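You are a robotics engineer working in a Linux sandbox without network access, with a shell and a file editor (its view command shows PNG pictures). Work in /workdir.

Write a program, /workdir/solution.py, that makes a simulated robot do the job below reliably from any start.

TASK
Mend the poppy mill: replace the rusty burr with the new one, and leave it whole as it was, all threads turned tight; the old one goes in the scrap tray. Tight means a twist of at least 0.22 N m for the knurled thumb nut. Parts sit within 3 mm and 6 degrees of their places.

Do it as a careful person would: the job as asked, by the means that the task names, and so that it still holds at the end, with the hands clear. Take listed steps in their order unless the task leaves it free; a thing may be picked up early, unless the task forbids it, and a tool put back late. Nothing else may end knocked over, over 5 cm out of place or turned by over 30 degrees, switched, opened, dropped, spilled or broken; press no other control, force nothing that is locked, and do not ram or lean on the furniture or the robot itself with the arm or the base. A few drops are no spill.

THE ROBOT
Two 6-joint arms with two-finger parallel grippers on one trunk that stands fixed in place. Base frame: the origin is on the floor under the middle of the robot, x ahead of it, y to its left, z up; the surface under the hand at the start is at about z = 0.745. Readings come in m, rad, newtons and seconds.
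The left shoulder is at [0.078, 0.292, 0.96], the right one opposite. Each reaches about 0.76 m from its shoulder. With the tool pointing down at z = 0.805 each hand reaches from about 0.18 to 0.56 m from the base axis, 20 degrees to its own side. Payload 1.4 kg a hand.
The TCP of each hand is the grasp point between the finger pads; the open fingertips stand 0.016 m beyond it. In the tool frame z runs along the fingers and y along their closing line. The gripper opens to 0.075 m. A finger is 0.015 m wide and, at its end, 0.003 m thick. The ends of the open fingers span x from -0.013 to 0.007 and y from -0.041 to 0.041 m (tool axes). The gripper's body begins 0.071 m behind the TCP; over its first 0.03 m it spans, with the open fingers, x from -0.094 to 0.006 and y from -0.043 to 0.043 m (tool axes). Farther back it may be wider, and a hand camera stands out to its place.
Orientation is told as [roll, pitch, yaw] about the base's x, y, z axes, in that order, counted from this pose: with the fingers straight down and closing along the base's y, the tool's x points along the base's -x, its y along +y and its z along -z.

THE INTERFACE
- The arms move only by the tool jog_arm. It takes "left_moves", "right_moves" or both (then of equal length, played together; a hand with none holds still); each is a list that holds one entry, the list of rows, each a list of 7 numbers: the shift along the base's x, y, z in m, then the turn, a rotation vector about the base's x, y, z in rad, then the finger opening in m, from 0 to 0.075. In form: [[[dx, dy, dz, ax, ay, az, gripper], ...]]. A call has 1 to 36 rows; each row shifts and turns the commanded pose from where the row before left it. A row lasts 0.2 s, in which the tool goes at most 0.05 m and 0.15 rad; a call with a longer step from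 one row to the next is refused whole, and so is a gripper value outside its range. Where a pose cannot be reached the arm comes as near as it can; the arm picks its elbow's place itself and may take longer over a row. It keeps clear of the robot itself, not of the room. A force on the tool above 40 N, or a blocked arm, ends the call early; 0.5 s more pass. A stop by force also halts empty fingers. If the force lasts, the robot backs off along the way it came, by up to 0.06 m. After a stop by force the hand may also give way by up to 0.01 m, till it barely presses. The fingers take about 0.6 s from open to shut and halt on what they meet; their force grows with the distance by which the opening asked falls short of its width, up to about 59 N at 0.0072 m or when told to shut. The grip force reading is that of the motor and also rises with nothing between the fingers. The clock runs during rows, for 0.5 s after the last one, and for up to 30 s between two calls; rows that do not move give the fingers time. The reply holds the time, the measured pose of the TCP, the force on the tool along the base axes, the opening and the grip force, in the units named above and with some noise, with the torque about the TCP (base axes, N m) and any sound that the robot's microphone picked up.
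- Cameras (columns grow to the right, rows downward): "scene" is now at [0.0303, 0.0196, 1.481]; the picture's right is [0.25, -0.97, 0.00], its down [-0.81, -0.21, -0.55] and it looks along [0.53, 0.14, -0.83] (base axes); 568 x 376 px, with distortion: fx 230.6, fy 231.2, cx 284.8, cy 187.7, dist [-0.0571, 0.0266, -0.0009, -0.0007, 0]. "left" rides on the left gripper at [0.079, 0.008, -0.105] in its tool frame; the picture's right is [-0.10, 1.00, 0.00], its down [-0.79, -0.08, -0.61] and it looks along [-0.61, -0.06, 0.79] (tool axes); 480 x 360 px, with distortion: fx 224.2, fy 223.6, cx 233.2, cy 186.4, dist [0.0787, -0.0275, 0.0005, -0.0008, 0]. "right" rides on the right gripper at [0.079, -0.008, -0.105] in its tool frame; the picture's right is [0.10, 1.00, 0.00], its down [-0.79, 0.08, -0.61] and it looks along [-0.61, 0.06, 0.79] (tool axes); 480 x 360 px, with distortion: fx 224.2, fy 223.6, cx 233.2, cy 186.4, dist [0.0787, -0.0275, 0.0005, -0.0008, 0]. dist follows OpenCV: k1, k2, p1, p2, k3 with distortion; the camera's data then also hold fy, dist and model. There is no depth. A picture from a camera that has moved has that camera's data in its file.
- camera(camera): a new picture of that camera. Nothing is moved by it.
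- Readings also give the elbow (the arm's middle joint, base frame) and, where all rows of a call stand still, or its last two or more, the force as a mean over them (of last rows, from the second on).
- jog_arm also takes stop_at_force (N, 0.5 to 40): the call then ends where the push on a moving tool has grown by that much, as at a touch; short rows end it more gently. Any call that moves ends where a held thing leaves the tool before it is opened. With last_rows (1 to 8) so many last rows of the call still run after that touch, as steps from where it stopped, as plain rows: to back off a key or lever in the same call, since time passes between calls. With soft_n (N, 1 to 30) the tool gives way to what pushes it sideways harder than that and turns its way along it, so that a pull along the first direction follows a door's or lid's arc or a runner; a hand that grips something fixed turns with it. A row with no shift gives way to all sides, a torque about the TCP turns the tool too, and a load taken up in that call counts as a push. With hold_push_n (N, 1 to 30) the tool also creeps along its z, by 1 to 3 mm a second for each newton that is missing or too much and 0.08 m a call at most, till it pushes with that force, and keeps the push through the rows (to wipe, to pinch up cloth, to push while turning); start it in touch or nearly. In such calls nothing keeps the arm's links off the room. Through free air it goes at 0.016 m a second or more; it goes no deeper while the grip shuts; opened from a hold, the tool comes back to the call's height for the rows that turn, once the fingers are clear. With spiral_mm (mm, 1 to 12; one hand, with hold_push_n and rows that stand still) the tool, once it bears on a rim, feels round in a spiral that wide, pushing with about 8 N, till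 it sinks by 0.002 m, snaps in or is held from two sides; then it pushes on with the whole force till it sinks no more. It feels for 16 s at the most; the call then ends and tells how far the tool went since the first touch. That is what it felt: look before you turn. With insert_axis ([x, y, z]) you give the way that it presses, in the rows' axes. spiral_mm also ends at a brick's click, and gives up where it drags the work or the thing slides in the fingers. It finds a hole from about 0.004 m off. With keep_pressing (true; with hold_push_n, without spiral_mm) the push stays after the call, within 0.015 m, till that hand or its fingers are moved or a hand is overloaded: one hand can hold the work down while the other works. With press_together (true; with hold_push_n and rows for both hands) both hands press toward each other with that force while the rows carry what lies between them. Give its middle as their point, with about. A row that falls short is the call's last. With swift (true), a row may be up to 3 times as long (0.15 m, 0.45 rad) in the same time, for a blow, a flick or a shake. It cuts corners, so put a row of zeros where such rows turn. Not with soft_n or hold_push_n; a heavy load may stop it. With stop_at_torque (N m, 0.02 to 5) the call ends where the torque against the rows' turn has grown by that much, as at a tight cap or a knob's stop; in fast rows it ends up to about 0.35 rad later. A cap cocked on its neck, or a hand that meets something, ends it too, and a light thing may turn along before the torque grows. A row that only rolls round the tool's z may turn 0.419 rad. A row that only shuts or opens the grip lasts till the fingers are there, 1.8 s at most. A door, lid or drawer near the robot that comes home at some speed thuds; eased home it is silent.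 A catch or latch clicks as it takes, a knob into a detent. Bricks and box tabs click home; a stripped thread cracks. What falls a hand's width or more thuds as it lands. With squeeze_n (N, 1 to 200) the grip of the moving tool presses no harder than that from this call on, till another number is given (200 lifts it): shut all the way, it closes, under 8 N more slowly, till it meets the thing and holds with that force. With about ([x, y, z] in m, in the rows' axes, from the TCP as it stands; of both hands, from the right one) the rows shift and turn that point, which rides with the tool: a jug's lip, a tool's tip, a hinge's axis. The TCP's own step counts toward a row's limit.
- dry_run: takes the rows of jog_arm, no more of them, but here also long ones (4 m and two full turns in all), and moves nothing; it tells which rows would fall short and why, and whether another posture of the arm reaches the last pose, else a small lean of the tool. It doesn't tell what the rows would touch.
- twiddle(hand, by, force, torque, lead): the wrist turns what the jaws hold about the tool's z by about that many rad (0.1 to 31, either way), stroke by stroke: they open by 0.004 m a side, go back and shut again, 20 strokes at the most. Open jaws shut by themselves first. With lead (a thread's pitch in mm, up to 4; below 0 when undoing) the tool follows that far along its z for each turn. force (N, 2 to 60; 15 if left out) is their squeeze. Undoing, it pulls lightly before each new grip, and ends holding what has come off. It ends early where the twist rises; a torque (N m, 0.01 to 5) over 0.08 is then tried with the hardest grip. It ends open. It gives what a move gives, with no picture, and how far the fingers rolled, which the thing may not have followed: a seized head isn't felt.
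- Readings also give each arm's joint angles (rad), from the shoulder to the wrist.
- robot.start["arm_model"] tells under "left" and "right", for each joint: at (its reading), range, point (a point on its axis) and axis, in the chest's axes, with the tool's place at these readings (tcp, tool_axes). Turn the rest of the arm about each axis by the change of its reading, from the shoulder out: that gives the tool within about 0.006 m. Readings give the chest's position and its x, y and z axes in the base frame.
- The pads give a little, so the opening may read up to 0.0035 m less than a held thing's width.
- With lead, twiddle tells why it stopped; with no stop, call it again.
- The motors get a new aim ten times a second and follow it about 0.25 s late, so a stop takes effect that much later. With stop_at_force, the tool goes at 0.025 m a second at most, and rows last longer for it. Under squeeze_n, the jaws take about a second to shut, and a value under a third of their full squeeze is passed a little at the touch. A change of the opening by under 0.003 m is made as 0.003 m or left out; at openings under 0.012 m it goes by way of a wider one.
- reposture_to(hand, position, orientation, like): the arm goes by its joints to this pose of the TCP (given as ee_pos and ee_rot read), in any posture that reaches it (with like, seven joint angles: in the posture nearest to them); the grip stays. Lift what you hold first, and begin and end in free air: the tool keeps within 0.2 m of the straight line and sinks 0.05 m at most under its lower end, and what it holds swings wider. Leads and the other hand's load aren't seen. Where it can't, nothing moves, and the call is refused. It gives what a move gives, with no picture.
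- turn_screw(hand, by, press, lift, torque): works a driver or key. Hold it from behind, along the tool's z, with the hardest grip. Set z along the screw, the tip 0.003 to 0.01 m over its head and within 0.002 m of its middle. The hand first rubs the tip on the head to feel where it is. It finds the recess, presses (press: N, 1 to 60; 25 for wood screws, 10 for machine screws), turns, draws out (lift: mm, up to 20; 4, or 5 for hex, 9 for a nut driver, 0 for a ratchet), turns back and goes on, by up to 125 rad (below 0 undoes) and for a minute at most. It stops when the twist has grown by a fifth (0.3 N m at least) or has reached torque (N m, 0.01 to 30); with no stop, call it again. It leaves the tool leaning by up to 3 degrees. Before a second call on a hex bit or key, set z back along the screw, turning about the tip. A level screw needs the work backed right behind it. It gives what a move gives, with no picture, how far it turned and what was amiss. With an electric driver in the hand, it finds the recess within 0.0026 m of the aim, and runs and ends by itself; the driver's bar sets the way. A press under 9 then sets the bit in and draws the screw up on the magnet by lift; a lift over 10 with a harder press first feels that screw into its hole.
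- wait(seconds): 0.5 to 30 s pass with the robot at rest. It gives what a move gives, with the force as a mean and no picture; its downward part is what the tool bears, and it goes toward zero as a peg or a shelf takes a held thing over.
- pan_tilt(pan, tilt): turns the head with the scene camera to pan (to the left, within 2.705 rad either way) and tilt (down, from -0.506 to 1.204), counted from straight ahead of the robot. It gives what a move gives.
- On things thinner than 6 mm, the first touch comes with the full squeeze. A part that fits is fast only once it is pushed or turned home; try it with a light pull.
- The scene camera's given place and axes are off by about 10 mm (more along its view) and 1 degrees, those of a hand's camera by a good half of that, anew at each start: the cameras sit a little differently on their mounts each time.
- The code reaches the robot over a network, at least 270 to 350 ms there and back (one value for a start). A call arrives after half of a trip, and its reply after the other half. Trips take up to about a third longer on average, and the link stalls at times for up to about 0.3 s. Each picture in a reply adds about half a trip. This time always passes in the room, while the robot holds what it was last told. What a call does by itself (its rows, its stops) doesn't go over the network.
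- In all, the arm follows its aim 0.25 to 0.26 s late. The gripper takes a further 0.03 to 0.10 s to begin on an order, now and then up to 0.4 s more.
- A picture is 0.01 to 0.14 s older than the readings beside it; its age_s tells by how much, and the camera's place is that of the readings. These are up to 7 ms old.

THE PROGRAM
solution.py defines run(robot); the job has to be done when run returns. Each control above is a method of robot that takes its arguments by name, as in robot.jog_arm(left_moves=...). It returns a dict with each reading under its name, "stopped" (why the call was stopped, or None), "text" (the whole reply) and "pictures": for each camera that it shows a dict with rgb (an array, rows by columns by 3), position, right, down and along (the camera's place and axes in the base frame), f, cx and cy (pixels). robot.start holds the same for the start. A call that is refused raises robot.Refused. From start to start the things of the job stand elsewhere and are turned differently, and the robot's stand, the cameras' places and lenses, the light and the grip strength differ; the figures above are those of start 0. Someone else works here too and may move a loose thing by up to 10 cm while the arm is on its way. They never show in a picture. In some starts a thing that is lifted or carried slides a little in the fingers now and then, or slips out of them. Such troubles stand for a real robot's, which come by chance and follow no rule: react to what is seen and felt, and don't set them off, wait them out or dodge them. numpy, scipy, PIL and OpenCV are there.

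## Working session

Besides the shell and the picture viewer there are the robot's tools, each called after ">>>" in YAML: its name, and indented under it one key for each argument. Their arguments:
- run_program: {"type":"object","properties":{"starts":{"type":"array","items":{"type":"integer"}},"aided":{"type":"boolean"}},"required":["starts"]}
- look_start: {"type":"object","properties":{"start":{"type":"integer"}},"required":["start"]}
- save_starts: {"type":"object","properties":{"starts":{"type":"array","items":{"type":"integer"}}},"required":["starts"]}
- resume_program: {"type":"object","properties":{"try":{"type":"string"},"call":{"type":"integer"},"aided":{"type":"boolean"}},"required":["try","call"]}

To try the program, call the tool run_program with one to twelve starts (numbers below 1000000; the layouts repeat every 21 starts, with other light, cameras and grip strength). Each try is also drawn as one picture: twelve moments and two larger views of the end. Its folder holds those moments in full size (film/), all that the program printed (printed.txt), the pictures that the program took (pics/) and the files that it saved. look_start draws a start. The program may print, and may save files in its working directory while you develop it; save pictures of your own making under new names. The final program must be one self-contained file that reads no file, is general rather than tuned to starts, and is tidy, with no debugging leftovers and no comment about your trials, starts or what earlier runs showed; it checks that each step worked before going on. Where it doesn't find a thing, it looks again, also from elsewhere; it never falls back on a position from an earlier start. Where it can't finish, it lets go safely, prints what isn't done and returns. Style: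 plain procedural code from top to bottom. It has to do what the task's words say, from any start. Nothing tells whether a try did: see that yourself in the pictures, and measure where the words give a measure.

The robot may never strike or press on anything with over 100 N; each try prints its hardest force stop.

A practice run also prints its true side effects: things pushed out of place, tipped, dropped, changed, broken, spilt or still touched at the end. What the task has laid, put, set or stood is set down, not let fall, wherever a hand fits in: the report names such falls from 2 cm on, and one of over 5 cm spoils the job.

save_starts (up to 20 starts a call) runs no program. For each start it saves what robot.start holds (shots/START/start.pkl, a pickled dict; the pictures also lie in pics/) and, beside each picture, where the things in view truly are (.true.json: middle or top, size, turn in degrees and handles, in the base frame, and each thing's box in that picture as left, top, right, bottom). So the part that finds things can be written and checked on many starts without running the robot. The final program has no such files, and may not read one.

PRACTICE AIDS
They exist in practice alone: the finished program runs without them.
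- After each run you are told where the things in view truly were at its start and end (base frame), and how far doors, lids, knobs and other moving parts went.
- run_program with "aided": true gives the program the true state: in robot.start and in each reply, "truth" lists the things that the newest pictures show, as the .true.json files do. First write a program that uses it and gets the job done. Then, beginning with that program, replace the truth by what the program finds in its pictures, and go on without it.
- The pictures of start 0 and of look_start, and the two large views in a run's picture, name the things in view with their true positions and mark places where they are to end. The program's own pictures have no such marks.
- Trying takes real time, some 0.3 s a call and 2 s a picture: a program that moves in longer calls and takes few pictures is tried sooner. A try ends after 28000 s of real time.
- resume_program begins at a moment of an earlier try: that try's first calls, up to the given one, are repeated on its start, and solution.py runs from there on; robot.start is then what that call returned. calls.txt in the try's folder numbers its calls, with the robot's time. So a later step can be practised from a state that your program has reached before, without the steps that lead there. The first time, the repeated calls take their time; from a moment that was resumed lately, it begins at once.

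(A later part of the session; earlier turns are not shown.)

View /workdir/v/a.png

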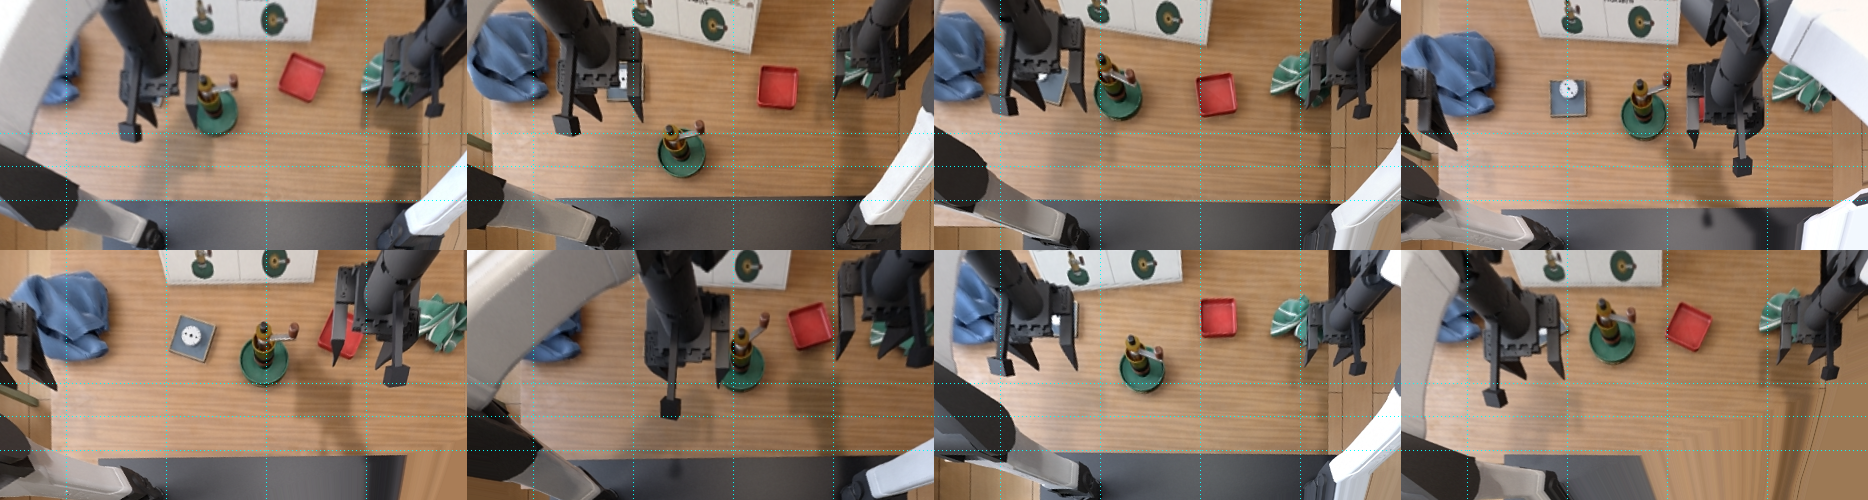

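```bash
cd /workdir; df -h . | tail -n1; mkdir -p src; cat > src/a_base.py <<'E'
"""Mends the poppy mill.

The left hand takes the mill apart, parks the parts on the table and builds it up again with the
new burr. The right hand takes the rusty burr to the scrap tray.

The arms are soft and their readings are off, so every picture of the mill also corrects a model
of the arm that took it. Heights are counted from the table top, and the place of a hand is its
grip point, just behind the finger tips.
"""
from types import SimpleNamespace

import cv2
import numpy as np
from numpy.linalg import inv, norm, solve
from scipy.spatial.transform import Rotation

MM = 0.001
DEG = np.pi / 180
UP = np.array([0.0, 0.0, 1.0])
TABLE = 0.745

# The arms. The joints give like springs, and friction keeps them short of their aim.
JOINTS = [0, 1, 3, 4, 5, 6]
STIFFNESS = np.array([80.0, 80.0, 80.0, 10.0, 10.0, 10.0])
FRICTION = np.array([0.008, 0.021, 0.019, 0.014, 0.011, 0.009])
LAG = np.array([0.0, 0.0, 0.0, 0.09, 0.09, 0.09])
LEAST_MOVE = np.array([0.0015, 0.003, 0.004, 0.003, 0.003, 0.003])

# Errors of an arm's readings: joint zeros, sag under the reach and under the hand's own weight,
# place of the base, seat of the hand, and a remainder that holds only near one posture.
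USUAL_ERRORS = np.r_[np.zeros(6), 0, 0.07, 0, 0.08, 0.04, 0, 0, 0.05, 0.06, 0.03, 0, 0, np.zeros(15)]
ERROR_SPREAD = np.r_[[0.035] * 6, [0.04] * 12, 0.015, 0.015, 0.005, [0.001] * 3, [0.008] * 3,
                     [0.0007] * 3, [0.004] * 3]
REMAINDER = slice(27, 33)

# The hand, in tool axes from the grip point. A finger's outline is given from its pad.
DOWN = np.diag([-1.0, 1.0, -1.0])
GRIP_POINT = np.array([0.0, 0.0, 10.0]) * MM
HAND_MASS = np.array([-40.0, 0.0, -120.0]) * MM
WIDE_OPEN = 0.075
FINGER = np.array([[-55.9, 2.4, -52.1], [-34.5, 1.0, -27.4], [-15.2, 0.1, -4.0], [-4.8, 0.0, 6.0], [6.0, 0.0, 6.0],
                   [6.0, 2.6, 6.0], [7.3, 6.5, -22.0], [7.8, 15.5, -45.0], [8.1, 20.6, -58.0]]) * MM
FINGER_ROOT = np.array([[9.0, 27.0, -70.0], [9.0, 27.0, -85.0], [-75.0, 3.0, -76.0]]) * MM
RAIL = np.array([[9.0, -70.0, -68.0], [9.0, 70.0, -68.0], [9.0, 70.0, -110.0], [9.0, -70.0, -110.0]]) * MM
BODY = np.r_[np.mgrid[-100:12:7j, -75:75:9j, -66:-65].reshape(3, -1).T,
             np.mgrid[54:104:3j, -28:28:3j, -140:-90:3j].reshape(3, -1).T] * MM

# The mill.
AXLE_TOP = 0.152
AXLE_RADIUS = 0.004
PITCH = 0.00125
FREE_TURNS = 5.6
TWIST = 0.40

world = SimpleNamespace()


class Trouble(Exception):
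    """A step did not work."""


class Slipped(Trouble):
    """The held part has left the fingers."""


# ---------------------------------------------------------------- geometry

def turn(vector):
    return cv2.Rodrigues(np.asarray(vector, float))[0]


def turn_of(R):
    return Rotation.from_matrix(R).as_rotvec()


def axes_of(vectors):
    u, _, v = np.linalg.svd(np.array(vectors, float).T)
    return u @ v


def wrap(angle, period=2 * np.pi):
    return (angle + period / 2) % period - period / 2


def attitude(yaw, lean):
    """Tool axes. With a positive lean the fingers point forward, away from the hand's camera."""
    return turn(yaw * UP) @ turn([0, -lean, 0]) @ DOWN


def yaw_of(R):
    return np.arctan2(-R[0, 1], R[1, 1])


def heading(yaw):
    return np.array([np.cos(yaw), np.sin(yaw), 0.0])


def circle(count, power=2):
    """Points round a unit circle, or with a high power round a square with blunt corners."""
    angles = np.arange(count) * 2 * np.pi / count
    points = np.c_[np.cos(angles), np.sin(angles), np.zeros(count)]
    return points / norm(points, power, axis=1)[:, None]


def subdivide(corners, count):
    """Evenly spread points on each stretch between corners, and the way the line runs at each."""
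    steps = np.diff(corners, axis=0)
    shares = (np.arange(count)[:, None] + 0.5) / count
    return (corners[:-1, None] + shares * steps[:, None]).reshape(-1, 3), np.repeat(steps, count, axis=0)


def both_fingers(points, opening):
    points = points + [0, opening / 2, 0]
    return np.r_[points, points * [1, -1, 1]]


# ---------------------------------------------------------------- the things of the job

def make_thing(name, bands, hue, seat=0, grip=0, width=0, bore=0, marks=None, extras=(), power=2):
    """Sizes in mm. A band is a cone (low radius, low z, high radius, high z) and an extra is one
    that stands out along the thing's x. The hue weighs log colours to tell the table from it."""
    return SimpleNamespace(name=name, bands=np.array(bands) * MM, hue=np.array(hue, np.float32), seat=seat * MM,
                           grip=grip * MM, width=width * MM, bore=bore * MM, marks=marks, power=power,
                           extras=[(x * MM, np.array(band) * MM) for x, band in extras],
                           p=None, R=np.eye(3), place="table", left_at=None)


def rings(centres, radius, z):
    """Small level circles along a thing's x, as points and tangents."""
    unit = circle(12)
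    points = np.concatenate([unit * radius + [x, 0, z] for x in centres]) * MM
    return points, np.tile(np.cross(UP, unit), (len(centres), 1))


def crank_marks():
    sides = [subdivide(np.array([[18.0, y, 45.0], [56.0, y, 45.0]]) * MM, 10) for y in (-7.0, 7.0)]
    return tuple(np.concatenate(column) for column in zip(*sides, rings([70], 11.5, 78), rings([70], 12, 58)))


def make_things():
    crank = [(x, (9, 40, 9, 46)) for x in (22, 34, 46, 58)] + [(70, (13, 44, 13, 80))]
    burr = dict(bands=[(27, 0, 27, 12)], seat=42, grip=9.5, width=54, bore=4.5, marks=rings([-16, 16], 2.7, 12))
    world.foot = make_thing("mill", [(66.8, 6.8, 68, 10), (68, 10, 67.9, 29.2)], (3, -3, 0),
                            marks=rings([-16, 16], 2, 49))
    world.old = make_thing("rusty burr", hue=(0, 3, 0), **burr)
    world.new = make_thing("new burr", hue=(0, 0, -3), **burr)
    world.runner = make_thing("runner", [(27, 0, 27, 14)], (2.5, 0, 0), 54, 10.5, 54, 4.5, rings([-16, 16], 2, 20))
    world.hopper = make_thing("hopper", [(24, 0, 24, 6), (24, 6, 29.1, 36.7), (15, 36.7, 15, 48)], (0, 0, 2.5),
                              68, 31, 57, marks=crank_marks(), extras=crank)
    world.collar = make_thing("collar", [(12, 0, 12, 12)], (0, 0, -4), 116, 9.5, 24, 5)
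    world.nut = make_thing("nut", [(17.8, 4, 17.8, 14)], (0, -2, 3), 128, 10.5, 35, 4)
    world.cap = make_thing("cap", [(8.8, 0, 8.8, 14.4), (8.8, 14.4, 7.6, 15.8)], (2, 0, 0), 143, 10.5, 18)
    world.tray = make_thing("scrap tray", [(55, 0, 55, 22)], (-2, 2, 0), power=14)
    world.stack = [world.old, world.runner, world.hopper, world.collar, world.nut, world.cap]
    world.things = [world.foot, world.tray, world.new] + world.stack
    for part in world.stack:
        part.place = "mill"
    world.crank_yaw = None
    world.board = None


def mill_shape():
    """The foot with the parts that are on it and what shows of the axle, as one thing."""
    bands = list(world.foot.bands) + [np.array([18, 29.2, 18, 42]) * MM]
    for part in world.stack:
        bands += list(part.bands + [0, part.p[2], 0, part.p[2]])
    if bands[-1][3] < AXLE_TOP:
        bands.append([AXLE_RADIUS, bands[-1][3], AXLE_RADIUS, AXLE_TOP - 0.4 * MM])
    return SimpleNamespace(bands=np.array(bands), p=world.foot.p, R=world.foot.R, bore=0, power=2, extras=[])


def move_mill(p):
    world.foot.p = np.array([p[0], p[1], 0.0])
    for part in world.stack:
        part.p = world.foot.p + (part.seat if part.p is None else part.p[2]) * UP


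def cones(thing):
    """The middle of each cone of a thing in its own axes, with the cone's band."""
    extras = thing.extras if world.crank_yaw is not None else []
    return [(np.zeros(3), band) for band in thing.bands] + [(np.array([x, 0, 0]), band) for x, band in extras]


# ---------------------------------------------------------------- model of an arm

def make_arm(start, name, side):
    model = start["arm_model"][name]
    origin = np.array(start["chest position"]) - TABLE * UP
    axis = np.array(model["axis"])[JOINTS]
    low, high = np.array(model["range"])[JOINTS].T
    return SimpleNamespace(name=name, side=side, at=np.array(model["at"])[JOINTS], low=low, high=high,
                           point=np.array(model["point"])[JOINTS] + origin, axis=axis / norm(axis, axis=1)[:, None],
                           tcp=np.array(model["tcp"]) + origin, tool=axes_of(model["tool_axes"]),
                           errors=USUAL_ERRORS.copy(), doubt=np.diag(ERROR_SPREAD ** 2),
                           friction=FRICTION.copy(), bias=np.zeros(6), opening=WIDE_OPEN,
                           part=None, checked_at=None)


def forward(arm, q):
    """Pose and Jacobian of the TCP as the robot reckons them."""
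    R, shift, axes, points = np.eye(3), np.zeros(3), [], []
    for axis, point, angle in zip(arm.axis, arm.point, q - arm.at):
        axes.append(R @ axis)
        points.append(R @ point + shift)
        R = R @ turn(axis * angle)
        shift = points[-1] - R @ point
    p = R @ arm.tcp + shift
    return p, R @ arm.tool, np.c_[np.cross(axes, p - np.array(points)), axes].T


def sag_loads(arm, q):
    _, R, J = forward(arm, q)
    return -J[2], J[3:].T @ np.cross(UP, R @ HAND_MASS)


def true_pose(arm, q):
    """Pose and Jacobian of the grip point, with the arm's known errors taken out."""
    errors = arm.errors
    reach, wrist = sag_loads(arm, q)
    p, R, J = forward(arm, q + errors[0:6] + errors[6:12] * reach + errors[12:18] * wrist)
    lever = R @ (GRIP_POINT + errors[21:24])
    J[:3] += np.cross(J[3:].T, lever).T
    return p + lever + errors[18:21] + errors[27:30], turn(errors[30:33]) @ R @ turn(errors[24:27]), J


def error_slopes(arm):
    """How the hand's shift and turn depend on each of the arm's errors."""
    _, R, J = true_pose(arm, arm.q)
    reach, wrist = sag_loads(arm, arm.q)
    return np.c_[J, J * reach, J * wrist, np.eye(6, 3), np.kron(np.eye(2), R), np.eye(6)]


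def bearing(arm, p):
    return np.arctan2(p[1] - arm.point[0, 1], p[0] - arm.point[0, 0])


def joints_for(arm, p, R, q=None):
    """Joint readings that truly give a pose, and the angle by which they stay within their ranges."""
    if q is None:
        out = bearing(arm, p)
        q = np.array([-arm.side * out, 0.6, 1.6, 1.0, 1.57, arm.side * wrap(yaw_of(R) - out)])
    for _ in range(20):
        p_now, R_now, J = true_pose(arm, q)
        miss = np.r_[p - p_now, turn_of(R @ R_now.T)]
        if np.abs(miss).max() < 5e-5:
            return q, min((q - arm.low).min(), (arm.high - q).min())
        step = solve(J.T @ J + 1e-5 * np.eye(6), J.T @ miss)
        q = q + step * min(1.0, 0.4 / np.abs(step).max())
    return q, -1.0


def set_joints(arm, q):
    arm.q = q
    arm.p, arm.R, _ = true_pose(arm, q)
    if arm.part:
        arm.part.p, arm.part.R = arm.p + arm.R @ arm.hold_p, arm.R @ arm.hold_R


def read(reply):
    """Take over the readings. The tool's pose is read more finely than the joints, so both count."""
    weights = np.repeat([10.0, 1.0], 3)
    for arm in (world.left, world.right):
        q = np.array(reply[arm.name + "_joint angles"])[JOINTS]
        p, R, J = forward(arm, q)
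        R_read = Rotation.from_euler("xyz", reply[arm.name + "_ee_rot"]).as_matrix() @ DOWN
        miss = np.r_[reply[arm.name + "_ee_pos"] - TABLE * UP - p, turn_of(R_read @ R.T)] * weights
        J = J * weights[:, None]
        set_joints(arm, q + solve(J.T @ J + np.eye(6), J.T @ miss))
        arm.width = reply[arm.name + "_width"]


# ---------------------------------------------------------------- motion

def send(arm, commands, **options):
    """Play joint commands, one a row. Tells whether they ran to their end."""
    commands = np.clip(commands, arm.low + 0.01, arm.high - 0.01)
    p, R, _ = forward(arm, arm.command)
    rows = []
    for q in commands:
        p_next, R_next, _ = forward(arm, q)
        step = np.r_[p_next - p, turn_of(R_next @ R.T)].round(7)
        count = int(max(norm(step[:3]) / 0.049, norm(step[3:]) / 0.148) / (3 if options.get("swift") else 1)) + 1
        rows += [(step / count).tolist() + [float(arm.opening)]] * count
        p, R = p_next, R_next
    arm.command = commands[-1]
    for first in range(0, len(rows), 36):
        reply = world.robot.jog_arm(**{arm.name + "_moves": [rows[first:first + 36]]}, **options)
        read(reply)
        if reply["stopped"]:
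            arm.command = arm.q
            break
    if arm.part and arm.width < arm.part.width - 0.006:
        part, arm.part = arm.part, None
        part.place = "lost"
        raise Slipped(f"the {part.name} slipped out of the fingers")
    return not reply["stopped"]


def drive(arm, path, push=0.0, free=True, **options):
    """Follow a joint path, each joint led by its friction, and end by pushing down with a force.
    Moves through free air also teach how much lead each joint needs."""
    start = anchor = arm.q
    padded = np.vstack([start, path, path[-1]])
    way, commands = np.zeros(6), []
    for behind, q, ahead in zip(padded, path, padded[2:]):
        moved = np.abs(q - anchor) > LEAST_MOVE
        way, anchor = np.where(moved, np.sign(q - anchor), way), np.where(moved, q, anchor)
        commands.append(q + arm.bias + arm.friction * way + LAG * (ahead - behind) / 0.4)
    weight = -push * true_pose(arm, path[-1])[2][2] / STIFFNESS
    commands.append(path[-1] + arm.bias + arm.friction * way + weight)
    done = send(arm, commands, **options)
    if done and free and not push:
        short = np.clip(path[-1] - arm.q, -0.01, 0.01) * (np.abs(arm.q - start) > 0.02)
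        arm.bias = arm.bias + 0.3 * short
        arm.friction = np.clip(arm.friction + 0.2 * short * way, 0.5 * FRICTION, 2 * FRICTION)
    return done


def pace(arm, path, step, swing=0.25):
    """Spread a joint path over rows of at most that step and swing, with a soft start and end."""
    poses = [forward(arm, q) for q in path]
    lengths = np.cumsum([0] + [max(norm(b[0] - a[0]) / step, norm(turn_of(b[1] @ a[1].T)) / swing, 1e-9)
                               for a, b in zip(poses, poses[1:])])
    count = int(1.5 * lengths[-1]) + 1
    times = np.arange(1, count + 1) / count
    reached = (times - np.sin(2 * np.pi * times) / (4 * np.pi)) * lengths[-1]
    return [np.array([np.interp(length, lengths, column) for column in np.transpose(path)]) for length in reached]


def line(arm, p, R):
    """Joint path that takes the hand straight to a pose."""
    swing = turn_of(R @ arm.R.T)
    count = int(max(norm(p - arm.p) / 0.02, norm(swing) / 0.1)) + 1
    path = [arm.q]
    for share in np.arange(1, count + 1) / count:
        q, room = joints_for(arm, arm.p + share * (p - arm.p), turn(share * swing) @ arm.R, path[-1])
        if room < -0.05:
            raise Trouble(f"the {arm.name} hand cannot reach")
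        path.append(q)
    return path


def column(arm, q, top):
    """Joint path straight up from a posture to a height, or as far as the arm reaches."""
    p, R, _ = true_pose(arm, q)
    path = [q]
    while p[2] < top - MM:
        p = p + min(0.008, top - p[2]) * UP
        q, room = joints_for(arm, p, R, q)
        if room < 0.015:
            break
        path.append(q)
    return path


def go(arm, p, R, step=0.04, **options):
    return drive(arm, pace(arm, line(arm, p, R), step, 0.13), **options)


def travel(arm, p, R):
    """Go up, across above everything on the table, and down to a pose."""
    goal, room = joints_for(arm, p, R)
    if room < 0:
        raise Trouble(f"the {arm.name} hand cannot reach")
    top = AXLE_TOP + 0.028 + (arm.part.grip if arm.part else 0.012)
    rise, sink = column(arm, arm.q, top), column(arm, goal, top)[::-1]
    legs = [leg for leg in (rise, np.linspace(rise[-1], sink[0], 12), sink) if len(leg) > 1]
    if not drive(arm, [q for leg in legs for q in pace(arm, leg, 0.06)], swift=True):
        raise Trouble(f"the {arm.name} arm was stopped on its way")


def nudge(arm, p, tolerance, push=0.0):
    """Close in on a point with the shoulder and the wrist while friction holds the other joints."""
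    last_way = np.zeros(6)
    for _ in range(6):
        miss = p - arm.p
        level = push > 0 or abs(miss[2]) < 1.2 * MM
        if level and norm(miss[:2]) < tolerance:
            return
        J = true_pose(arm, arm.q)[2][:3]
        change = np.zeros(6)
        if level:
            change[3:5] = solve(J[:2, 3:5], miss[:2])
        else:
            change[[1, 3, 4]] = solve(J[:, [1, 3, 4]], miss)
        change[np.abs(change) * norm(J, axis=0) < 0.6 * tolerance] = 0
        way = np.sign(change)
        fresh = arm.q + arm.bias + change + 0.6 * arm.friction * way - push * J[2] / STIFFNESS
        send(arm, [np.where(way * last_way > 0, arm.command + 0.8 * change, fresh)])
        last_way = way


def go_exactly(arm, p, R, tolerance, step=0.04):
    for _ in range(3):
        go(arm, p, R, step)
        if norm(p - arm.p) < 0.004 and norm(turn_of(R @ arm.R.T)) < 0.02:
            break
    nudge(arm, p, tolerance)


def set_fingers(arm, opening):
    """Work the fingers, with the arm relaxed where it stands."""
    arm.opening = min(opening, WIDE_OPEN)
    send(arm, [arm.q + arm.bias])
E
cat > src/b_vision.py <<'E'


# ---------------------------------------------------------------- pictures

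def make_view(picture):
    rgb = picture["rgb"].astype(np.float32)
    return SimpleNamespace(rgb=rgb, logs=np.log(rgb + 12), mask=np.zeros(rgb.shape[:2], np.uint8),
                           focus=np.array([picture["f"], picture.get("fy", picture["f"])]),
                           centre=np.array([picture["cx"], picture["cy"]]), dist=picture.get("dist", np.zeros(5)),
                           p=picture["position"] - TABLE * UP,
                           R=axes_of([picture["right"], picture["down"], picture["along"]]))


def pixels(view, points):
    local = (points - view.p) @ view.R
    x, y = np.moveaxis(local[..., :2] / np.maximum(local[..., 2:], MM), -1, 0)
    k1, k2, p1, p2, k3 = view.dist
    r2 = np.minimum(x * x + y * y, 2.2)
    scale = 1 + r2 * (k1 + r2 * (k2 + r2 * k3))
    bent = np.stack([x * scale + 2 * p1 * x * y + p2 * (r2 + 2 * x * x),
                     y * scale + p1 * (r2 + 2 * y * y) + 2 * p2 * x * y], -1)
    return bent * view.focus + view.centre


def sample(image, uv):
    flat = uv.reshape(len(uv), -1, 2).astype(np.float32)
    values = cv2.remap(image, flat, None, cv2.INTER_LINEAR, borderMode=cv2.BORDER_REPLICATE)
    return values.reshape(uv.shape[:-1] + image.shape[2:])


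def covered_by(mask, uv):
    """The mask's value at these pixels; all outside the picture counts as fully covered."""
    u, v = np.moveaxis(np.round(uv).astype(int), -1, 0)
    height, width = mask.shape
    inside = (u > 2) & (v > 2) & (u < width - 3) & (v < height - 3)
    return np.where(inside, mask[v * inside, u * inside], 255)


def paint(mask, view, points, value=255, convex=True):
    if ((points - view.p) @ view.R[:, 2]).min() > 0.002:
        corners = np.round(np.clip(pixels(view, points), -3000, 3000)).astype(np.int32)
        corners = cv2.convexHull(corners) if convex else corners
        cv2.fillPoly(mask, [corners], value)
        cv2.polylines(mask, [corners], True, value, 5)


def masked(view, things, extras_of=()):
    """The view with these things, and only the extras of some others, blanked out."""
    result = SimpleNamespace(**vars(view))
    result.mask = view.mask.copy()
    for thing in list(things) + list(extras_of):
        unit = circle(24, thing.power)
        skipped = len(thing.bands) if any(thing is other for other in extras_of) else 0
        for middle, (r0, z0, r1, z1) in cones(thing)[skipped:] if thing.p is not None else []:
            paint(result.mask, view, thing.p + (middle + np.r_[unit * r0 + z0 * UP, unit * r1 + z1 * UP]) @ thing.R.T)
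    return result


def look_from_head():
    return make_view(world.robot.camera(camera="scene")["pictures"]["scene"])


def place_view(arm, view):
    view.p, view.R = arm.p + arm.R @ arm.camera_p, arm.R @ arm.camera_R


def look(arm):
    """A picture of the hand's camera with the hand blanked out. The wrist may have crept on since
    the last reading; the camera's stated axes tell by how much."""
    view = make_view(world.robot.camera(camera=arm.name)["pictures"][arm.name])
    _, R, J = forward(arm, arm.q)
    set_joints(arm, arm.q + np.r_[0, 0, 0, solve(J[3:, 3:], turn_of(view.R @ arm.stated_camera_R.T @ R.T))])
    place_view(arm, view)
    finger = subdivide(np.r_[FINGER, FINGER_ROOT, FINGER[:1]], 8)[0]
    for shape in np.split(both_fingers(finger, arm.width), 2) + [subdivide(np.r_[RAIL, RAIL[:1]], 12)[0]]:
        paint(view.mask, view, arm.p + shape @ arm.R.T, convex=False)
    return view


# ---------------------------------------------------------------- fitting outlines

def trace(view, points, tangents, outward, pivot):
    """Edge points in a picture: pixel, outward normal, and how the pixel moves with a shift of the
    points and a turn about the pivot."""
    uv = pixels(view, points)
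    moves = np.stack([pixels(view, points + 1e-5 * axis) - uv for axis in np.eye(3)], -1) / 1e-5
    along = np.einsum("nij,nj->ni", moves, tangents)
    normal = along[:, ::-1] * [1, -1] / (norm(along, axis=1)[:, None] + 1e-12)
    normal *= np.where(np.einsum("ni,nij,nj->n", normal, moves, outward) < 0, -1, 1)[:, None]
    return SimpleNamespace(points=points, uv=uv, normal=normal, tint=np.zeros((len(uv), 3)),
                           slope=np.concatenate([moves, np.cross((points - pivot)[:, None], moves)], -1))


def select(edges, chosen):
    return SimpleNamespace(**{name: values[chosen] for name, values in vars(edges).items()})


def outline(view, thing, change=np.zeros(6)):
    """The edges of a thing that show in a view, after a change of its pose (shift and turn).
    Each has the number of its band; those within the thing's silhouette are flagged as inner."""
    p, R = thing.p + change[:3], turn(change[3:]) @ thing.R
    eye = (view.p - p) @ R
    cover, pieces = np.zeros_like(view.mask), []
    for level, (r0, z0, r1, z1) in enumerate(thing.bands):
        unit = circle(int(np.clip(r1 / (0.55 * MM), 24, 96)), thing.power)
        low, high, tangent = unit * r0 + z0 * UP, unit * r1 + z1 * UP, np.roll(unit, -1, 0) - np.roll(unit, 1, 0)
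        paint(cover, view, p + np.r_[low, high] @ R.T, level)
        facing = (np.cross(tangent, high - low) * (eye - low)).sum(1)
        near = facing > 0
        walls = np.flatnonzero(near != np.roll(near, 1))
        walls -= np.abs(facing[walls - 1]) < np.abs(facing[walls])
        if level == 0 or r0 > thing.bands[level - 1, 2] + MM or z0 > thing.bands[level - 1, 3] + MM:
            pieces.append((low[near], tangent[near], level, False))
        pieces.append((high[~near], tangent[~near], level, False))
        pieces += [(*subdivide(np.array([low[i], high[i]]), int((z1 - z0) / (3 * MM))), level, False) for i in walls]
    if thing.bore:
        pieces.append((high[near], tangent[near], level, True))
        pieces.append((circle(12) * thing.bore + z1 * UP, np.cross(UP, circle(12)), level, True))
    points, tangents = (np.concatenate([piece[i] for piece in pieces]) for i in (0, 1))
    edges = trace(view, p + points @ R.T, tangents @ R.T, points * [1, 1, 0] @ R.T, p)
    edges.level, edges.inner = (np.concatenate([[piece[i]] * len(piece[0]) for piece in pieces]) for i in (2, 3))
    edges.inner = edges.inner > 0
    edges.shown = covered_by(np.maximum(cover, view.mask), edges.uv) <= edges.level
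    return edges


def edge_strength(steps, tint):
    """A step in colour counts along the edge's tint, or by its size where the edge has none."""
    return np.where(tint.any(-1), np.maximum((steps * tint).sum(-1), 0), norm(steps, axis=-1))


def find_edges(view, edges, window):
    """How far along its normal the best edge lies from each point, and how strong that edge is."""
    offsets = np.arange(-window - 1.5, window + 1.6, 0.5)
    beside = np.array([-1.0, 0.0, 1.0])[:, None] * (edges.normal[:, ::-1] * [-1, 1])[:, None, None]
    across = offsets[:, None, None] * edges.normal[:, None, None]
    profile = sample(view.rgb, edges.uv[:, None, None] + across + beside).mean(2)
    strength, offsets = edge_strength(profile[:, 4:] - profile[:, :-4], edges.tint[:, None]), offsets[3:-3]
    before, here, after = strength[:, :-2], strength[:, 1:-1], strength[:, 2:]
    score = ((here >= before) & (here > after)) * here * np.exp(-0.5 * (offsets / window) ** 2)
    best = np.arange(len(score)), score.argmax(1)
    bend = np.minimum(before[best] - 2 * here[best] + after[best], -1e-6)
    return offsets[best[1]] + 0.25 * (before[best] - after[best]) / bend, here[best] * (score[best] > 0)


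def refine(view, edges_at, doubt, change, windows):
    """Draw edges onto those of the picture. Gives the change of pose, the doubt left in it, and
    the share of the edges that the picture bears out."""
    doubt_left, share = doubt, 0.0
    for window in windows:
        edges = edges_at(change)
        if len(edges.uv) < 8:
            return change, doubt, 0.0
        offset, strength = find_edges(view, edges, window)
        slope = np.einsum("ni,nij->nj", edges.normal, edges.slope)
        found = strength > np.where(edges.tint.any(1), 8, 14)
        offset = np.where(found, offset, 0) + slope @ change
        for _ in range(4):
            miss = offset - slope @ change
            weights = found / (1 + (4 * miss / window) ** 2) / 0.5 ** 2
            doubt_left = inv(inv(doubt) + slope.T @ (weights[:, None] * slope))
            change = doubt_left @ slope.T @ (weights * offset)
        share = np.mean(found & (np.abs(offset - slope @ change) < 1))
    return change, doubt_left, share


def scatter(view, edges, doubt):
    """The change of pose, among many within the doubt, that puts most points on edges."""
    random = np.random.default_rng(0)
    root, best = np.linalg.cholesky(doubt), np.zeros(6)
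    for spread, gap in ((1.3, 2.0), (0.5, 1.5), (0.2, 1.0)) if len(edges.uv) else ():
        trials = best + spread * np.r_[np.zeros((1, 6)), random.normal(size=(700, 6))]
        uv = edges.uv + np.einsum("nij,tj->tni", edges.slope, trials @ root.T)
        steps = sample(view.rgb, uv + gap * edges.normal) - sample(view.rgb, uv - gap * edges.normal)
        score = np.tanh(edge_strength(steps, edges.tint) / 60).mean(1) - 0.003 * (trials ** 2).sum(1)
        best = trials[score.argmax()]
    return root @ best


def fit(view, thing, doubt):
    """Correct the pose of a thing whose place is nearly known. Gives the share of edges seen."""
    def edges_at(change):
        edges = outline(view, thing, change)
        return select(edges, edges.shown)

    change, _, share = refine(view, edges_at, doubt, scatter(view, edges_at(np.zeros(6)), doubt), (3, 2, 2))
    if share > 0.5:
        thing.p, thing.R = thing.p + change[:3], turn(change[3:]) @ thing.R
    return share


def sweep(view, thing, reach):
    """Slide a thing's silhouette over the table. Gives the best place and its score, at most 1."""
    distance = norm(thing.p - view.p)
    gap = max(1.5, 0.14 * thing.bands[:, 2].max() * view.focus[0] / distance)
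    steps = np.arange(0, reach, 0.7 * gap * distance / view.focus[0])
    steps = np.r_[-steps[:0:-1], steps]
    edges = outline(view, thing)
    edges = select(edges, ~edges.inner & (edges.level < 2))
    tone = cv2.GaussianBlur(view.logs @ thing.hue, (0, 0), gap / 3)
    best = thing.p, -1.0
    for x in steps:
        shifts = np.c_[np.full(len(steps), x), steps, np.zeros(len(steps))]
        uv = pixels(view, edges.points + shifts[:, None])
        contrast = np.clip(sample(tone, uv + gap * edges.normal) - sample(tone, uv - gap * edges.normal), -0.3, 1)
        shown = covered_by(view.mask, uv) == 0
        score = (contrast * shown).sum(1) / np.maximum(shown.sum(1), 0.55 * shown.shape[1])
        if score.max() > best[1]:
            best = thing.p + shifts[score.argmax()], score.max()
    return best


def measure_yaw(view, thing, span):
    """Turn a thing about its axis, by up to the span, to where its marks lie on edges.
    Tells whether they stood out."""
    points, tangents = thing.marks
    angles = np.arange(-np.pi, np.pi, DEG)
    scores = []
    for angle in angles:
        R = thing.R @ turn(angle * UP)
        edges = trace(view, thing.p + points @ R.T, tangents @ R.T, points, thing.p)
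        steps = sample(view.rgb, edges.uv + edges.normal) - sample(view.rgb, edges.uv - edges.normal)
        shown = covered_by(view.mask, edges.uv) == 0
        scores.append((np.tanh(norm(steps, axis=1) / 70) * shown).sum() / max(shown.sum(), 0.5 * len(shown)))
    scores = np.array(scores) - np.median(scores)
    best = np.where(np.abs(angles) <= span, scores, -1).argmax()
    if scores[best] < 0.12:
        return False
    around = np.arange(-6, 7)
    weights = np.maximum(scores[(best + around) % len(scores)] - 0.6 * scores[best], 0)
    thing.R = thing.R @ turn((angles[best] + np.average(around, weights=weights) * DEG) * UP)
    return True


# ---------------------------------------------------------------- what the pictures tell

def calibrate_camera(arm):
    """Find how the hand's camera truly sits by the outline of the open fingers."""
    view = look(arm)
    view.p, view.R = arm.camera_p, arm.camera_R
    points, tangents = (values[3:] for values in subdivide(FINGER, 6))
    points, tangents = both_fingers(points, arm.width), np.r_[tangents, tangents * [1, -1, 1]]

    def edges_at(change):
        moved = view.p + change[:3] + (points - view.p) @ turn(change[3:]).T
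        edges = trace(view, moved, tangents, tangents, view.p)
        along = pixels(view, moved + 0.01 * tangents) - edges.uv
        edges.normal = along[:, ::-1] * [1, -1] * np.sign(points[:, 1:2]) / norm(along, axis=1)[:, None]
        edges.tint[:] = 0.58
        return edges

    edges = edges_at(np.zeros(6))
    tone = cv2.GaussianBlur(view.logs.mean(2), (0, 0), 2.0)
    shifts = np.mgrid[-16:17, -10:11, -18:19:2].reshape(3, -1).T * MM @ view.R.T
    uv = pixels(view, points + shifts[:, None])
    score = np.clip(sample(tone, uv + edges.normal) - sample(tone, uv - edges.normal), -0.05, 0.15).mean(1)
    doubt = np.diag(np.repeat([0.01, 0.008], 3) ** 2)
    change, _, share = refine(view, edges_at, doubt, np.r_[shifts[score.argmax()], 0, 0, 0], (5, 3, 2, 2))
    if share > 0.6:
        back = turn(-change[3:])
        arm.camera_p, arm.camera_R = arm.camera_p - back @ change[:3], back @ arm.camera_R
    return share > 0.6


def sight_mill(arm, view):
    """Fit the mill in a view and correct the arm's errors by it. Tells whether it was seen."""
    keep = 0.0 if arm.checked_at is None else np.exp(-norm(arm.q - arm.checked_at) / 0.6)
    fade = np.ones(len(arm.errors))
    fade[REMAINDER] = keep
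    arm.errors = arm.errors * fade
    arm.doubt = arm.doubt * np.outer(fade, fade) + np.diag((1 - fade ** 2) * (ERROR_SPREAD * (2.5 if arm.part else 1)) ** 2)
    set_joints(arm, arm.q)
    place_view(arm, view)
    mill = mill_shape()
    clear = masked(view, [arm.part] if arm.part else [], [world.hopper] if world.hopper.place == "mill" else [])
    slopes = -error_slopes(arm)
    slopes[:3] += np.cross(slopes[3:].T, mill.p - arm.p).T
    doubt = slopes @ arm.doubt @ slopes.T + 1e-10 * np.eye(6)

    def edges_at(change, levels=99):
        edges = outline(clear, mill, change)
        edges.tint[edges.level < 2] = 0.7, -0.7, 0
        return select(edges, edges.shown & (edges.level != 2) & (edges.level < levels))

    p, score = sweep(clear, world.foot, 4 * np.sqrt(doubt[0, 0] + doubt[1, 1]) + 0.004)
    if score < 0.6:
        return False
    change, doubt_left, _ = refine(clear, lambda change: edges_at(change, 2), doubt, np.r_[p - mill.p, 0, 0, 0], (10, 5, 3))
    change = change + scatter(clear, edges_at(change), 2 * doubt_left)
    change, doubt_left, share = refine(clear, edges_at, doubt, change, (3, 2, 2))
    if share < 0.55 or change @ solve(doubt, change) > 60:
        return False
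    gain = arm.doubt @ slopes.T @ inv(doubt)
    arm.errors = arm.errors + gain @ change
    arm.doubt = arm.doubt - gain @ (doubt - doubt_left) @ gain.T
    arm.checked_at = arm.q
    set_joints(arm, arm.q)
    place_view(arm, view)
    return True


def sight_held(arm, view):
    """Measure how the held part sits between the fingers. Tells whether it was seen."""
    part = arm.part
    closing, axis = arm.R[:, 1], part.R[:, 2]
    axes = np.kron(np.eye(2), np.c_[np.cross(closing, axis), closing, axis])
    for scale in (1, 3):
        spread = np.array([2.5 * MM * scale, 0.6 * MM, 1.2 * MM * scale, 0.3 * DEG, 1.5 * DEG * scale, 0.1 * DEG])
        if fit(masked(view, [], [part]), part, axes @ np.diag(spread ** 2) @ axes.T) > 0.5:
            arm.hold_p, arm.hold_R = arm.R.T @ (part.p - arm.p), arm.R.T @ part.R
            return True
    return False


def sight_on_table(view, thing, reach, height_doubt):
    """Look for an upright thing round its last known place. Tells whether it was seen."""
    others = [other for other in world.things if other is not thing and other.place != "lost"]
    clear = masked(view, others + [mill_shape()])
    before = thing.p, thing.R
    thing.p, score = sweep(clear, thing, reach)
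    if score > 0.55:
        spread = np.array([2 * MM, 2 * MM, height_doubt, 0.7 * DEG, 0.7 * DEG, 0.1 * DEG])
        if fit(clear, thing, np.diag(spread ** 2)) > 0.5:
            thing.R = turn(yaw_of(thing.R) * UP)
            return True
    thing.p, thing.R = before
    return False
E
```

```text
/dev/vda        252G  1.8G   80G   3% /
```

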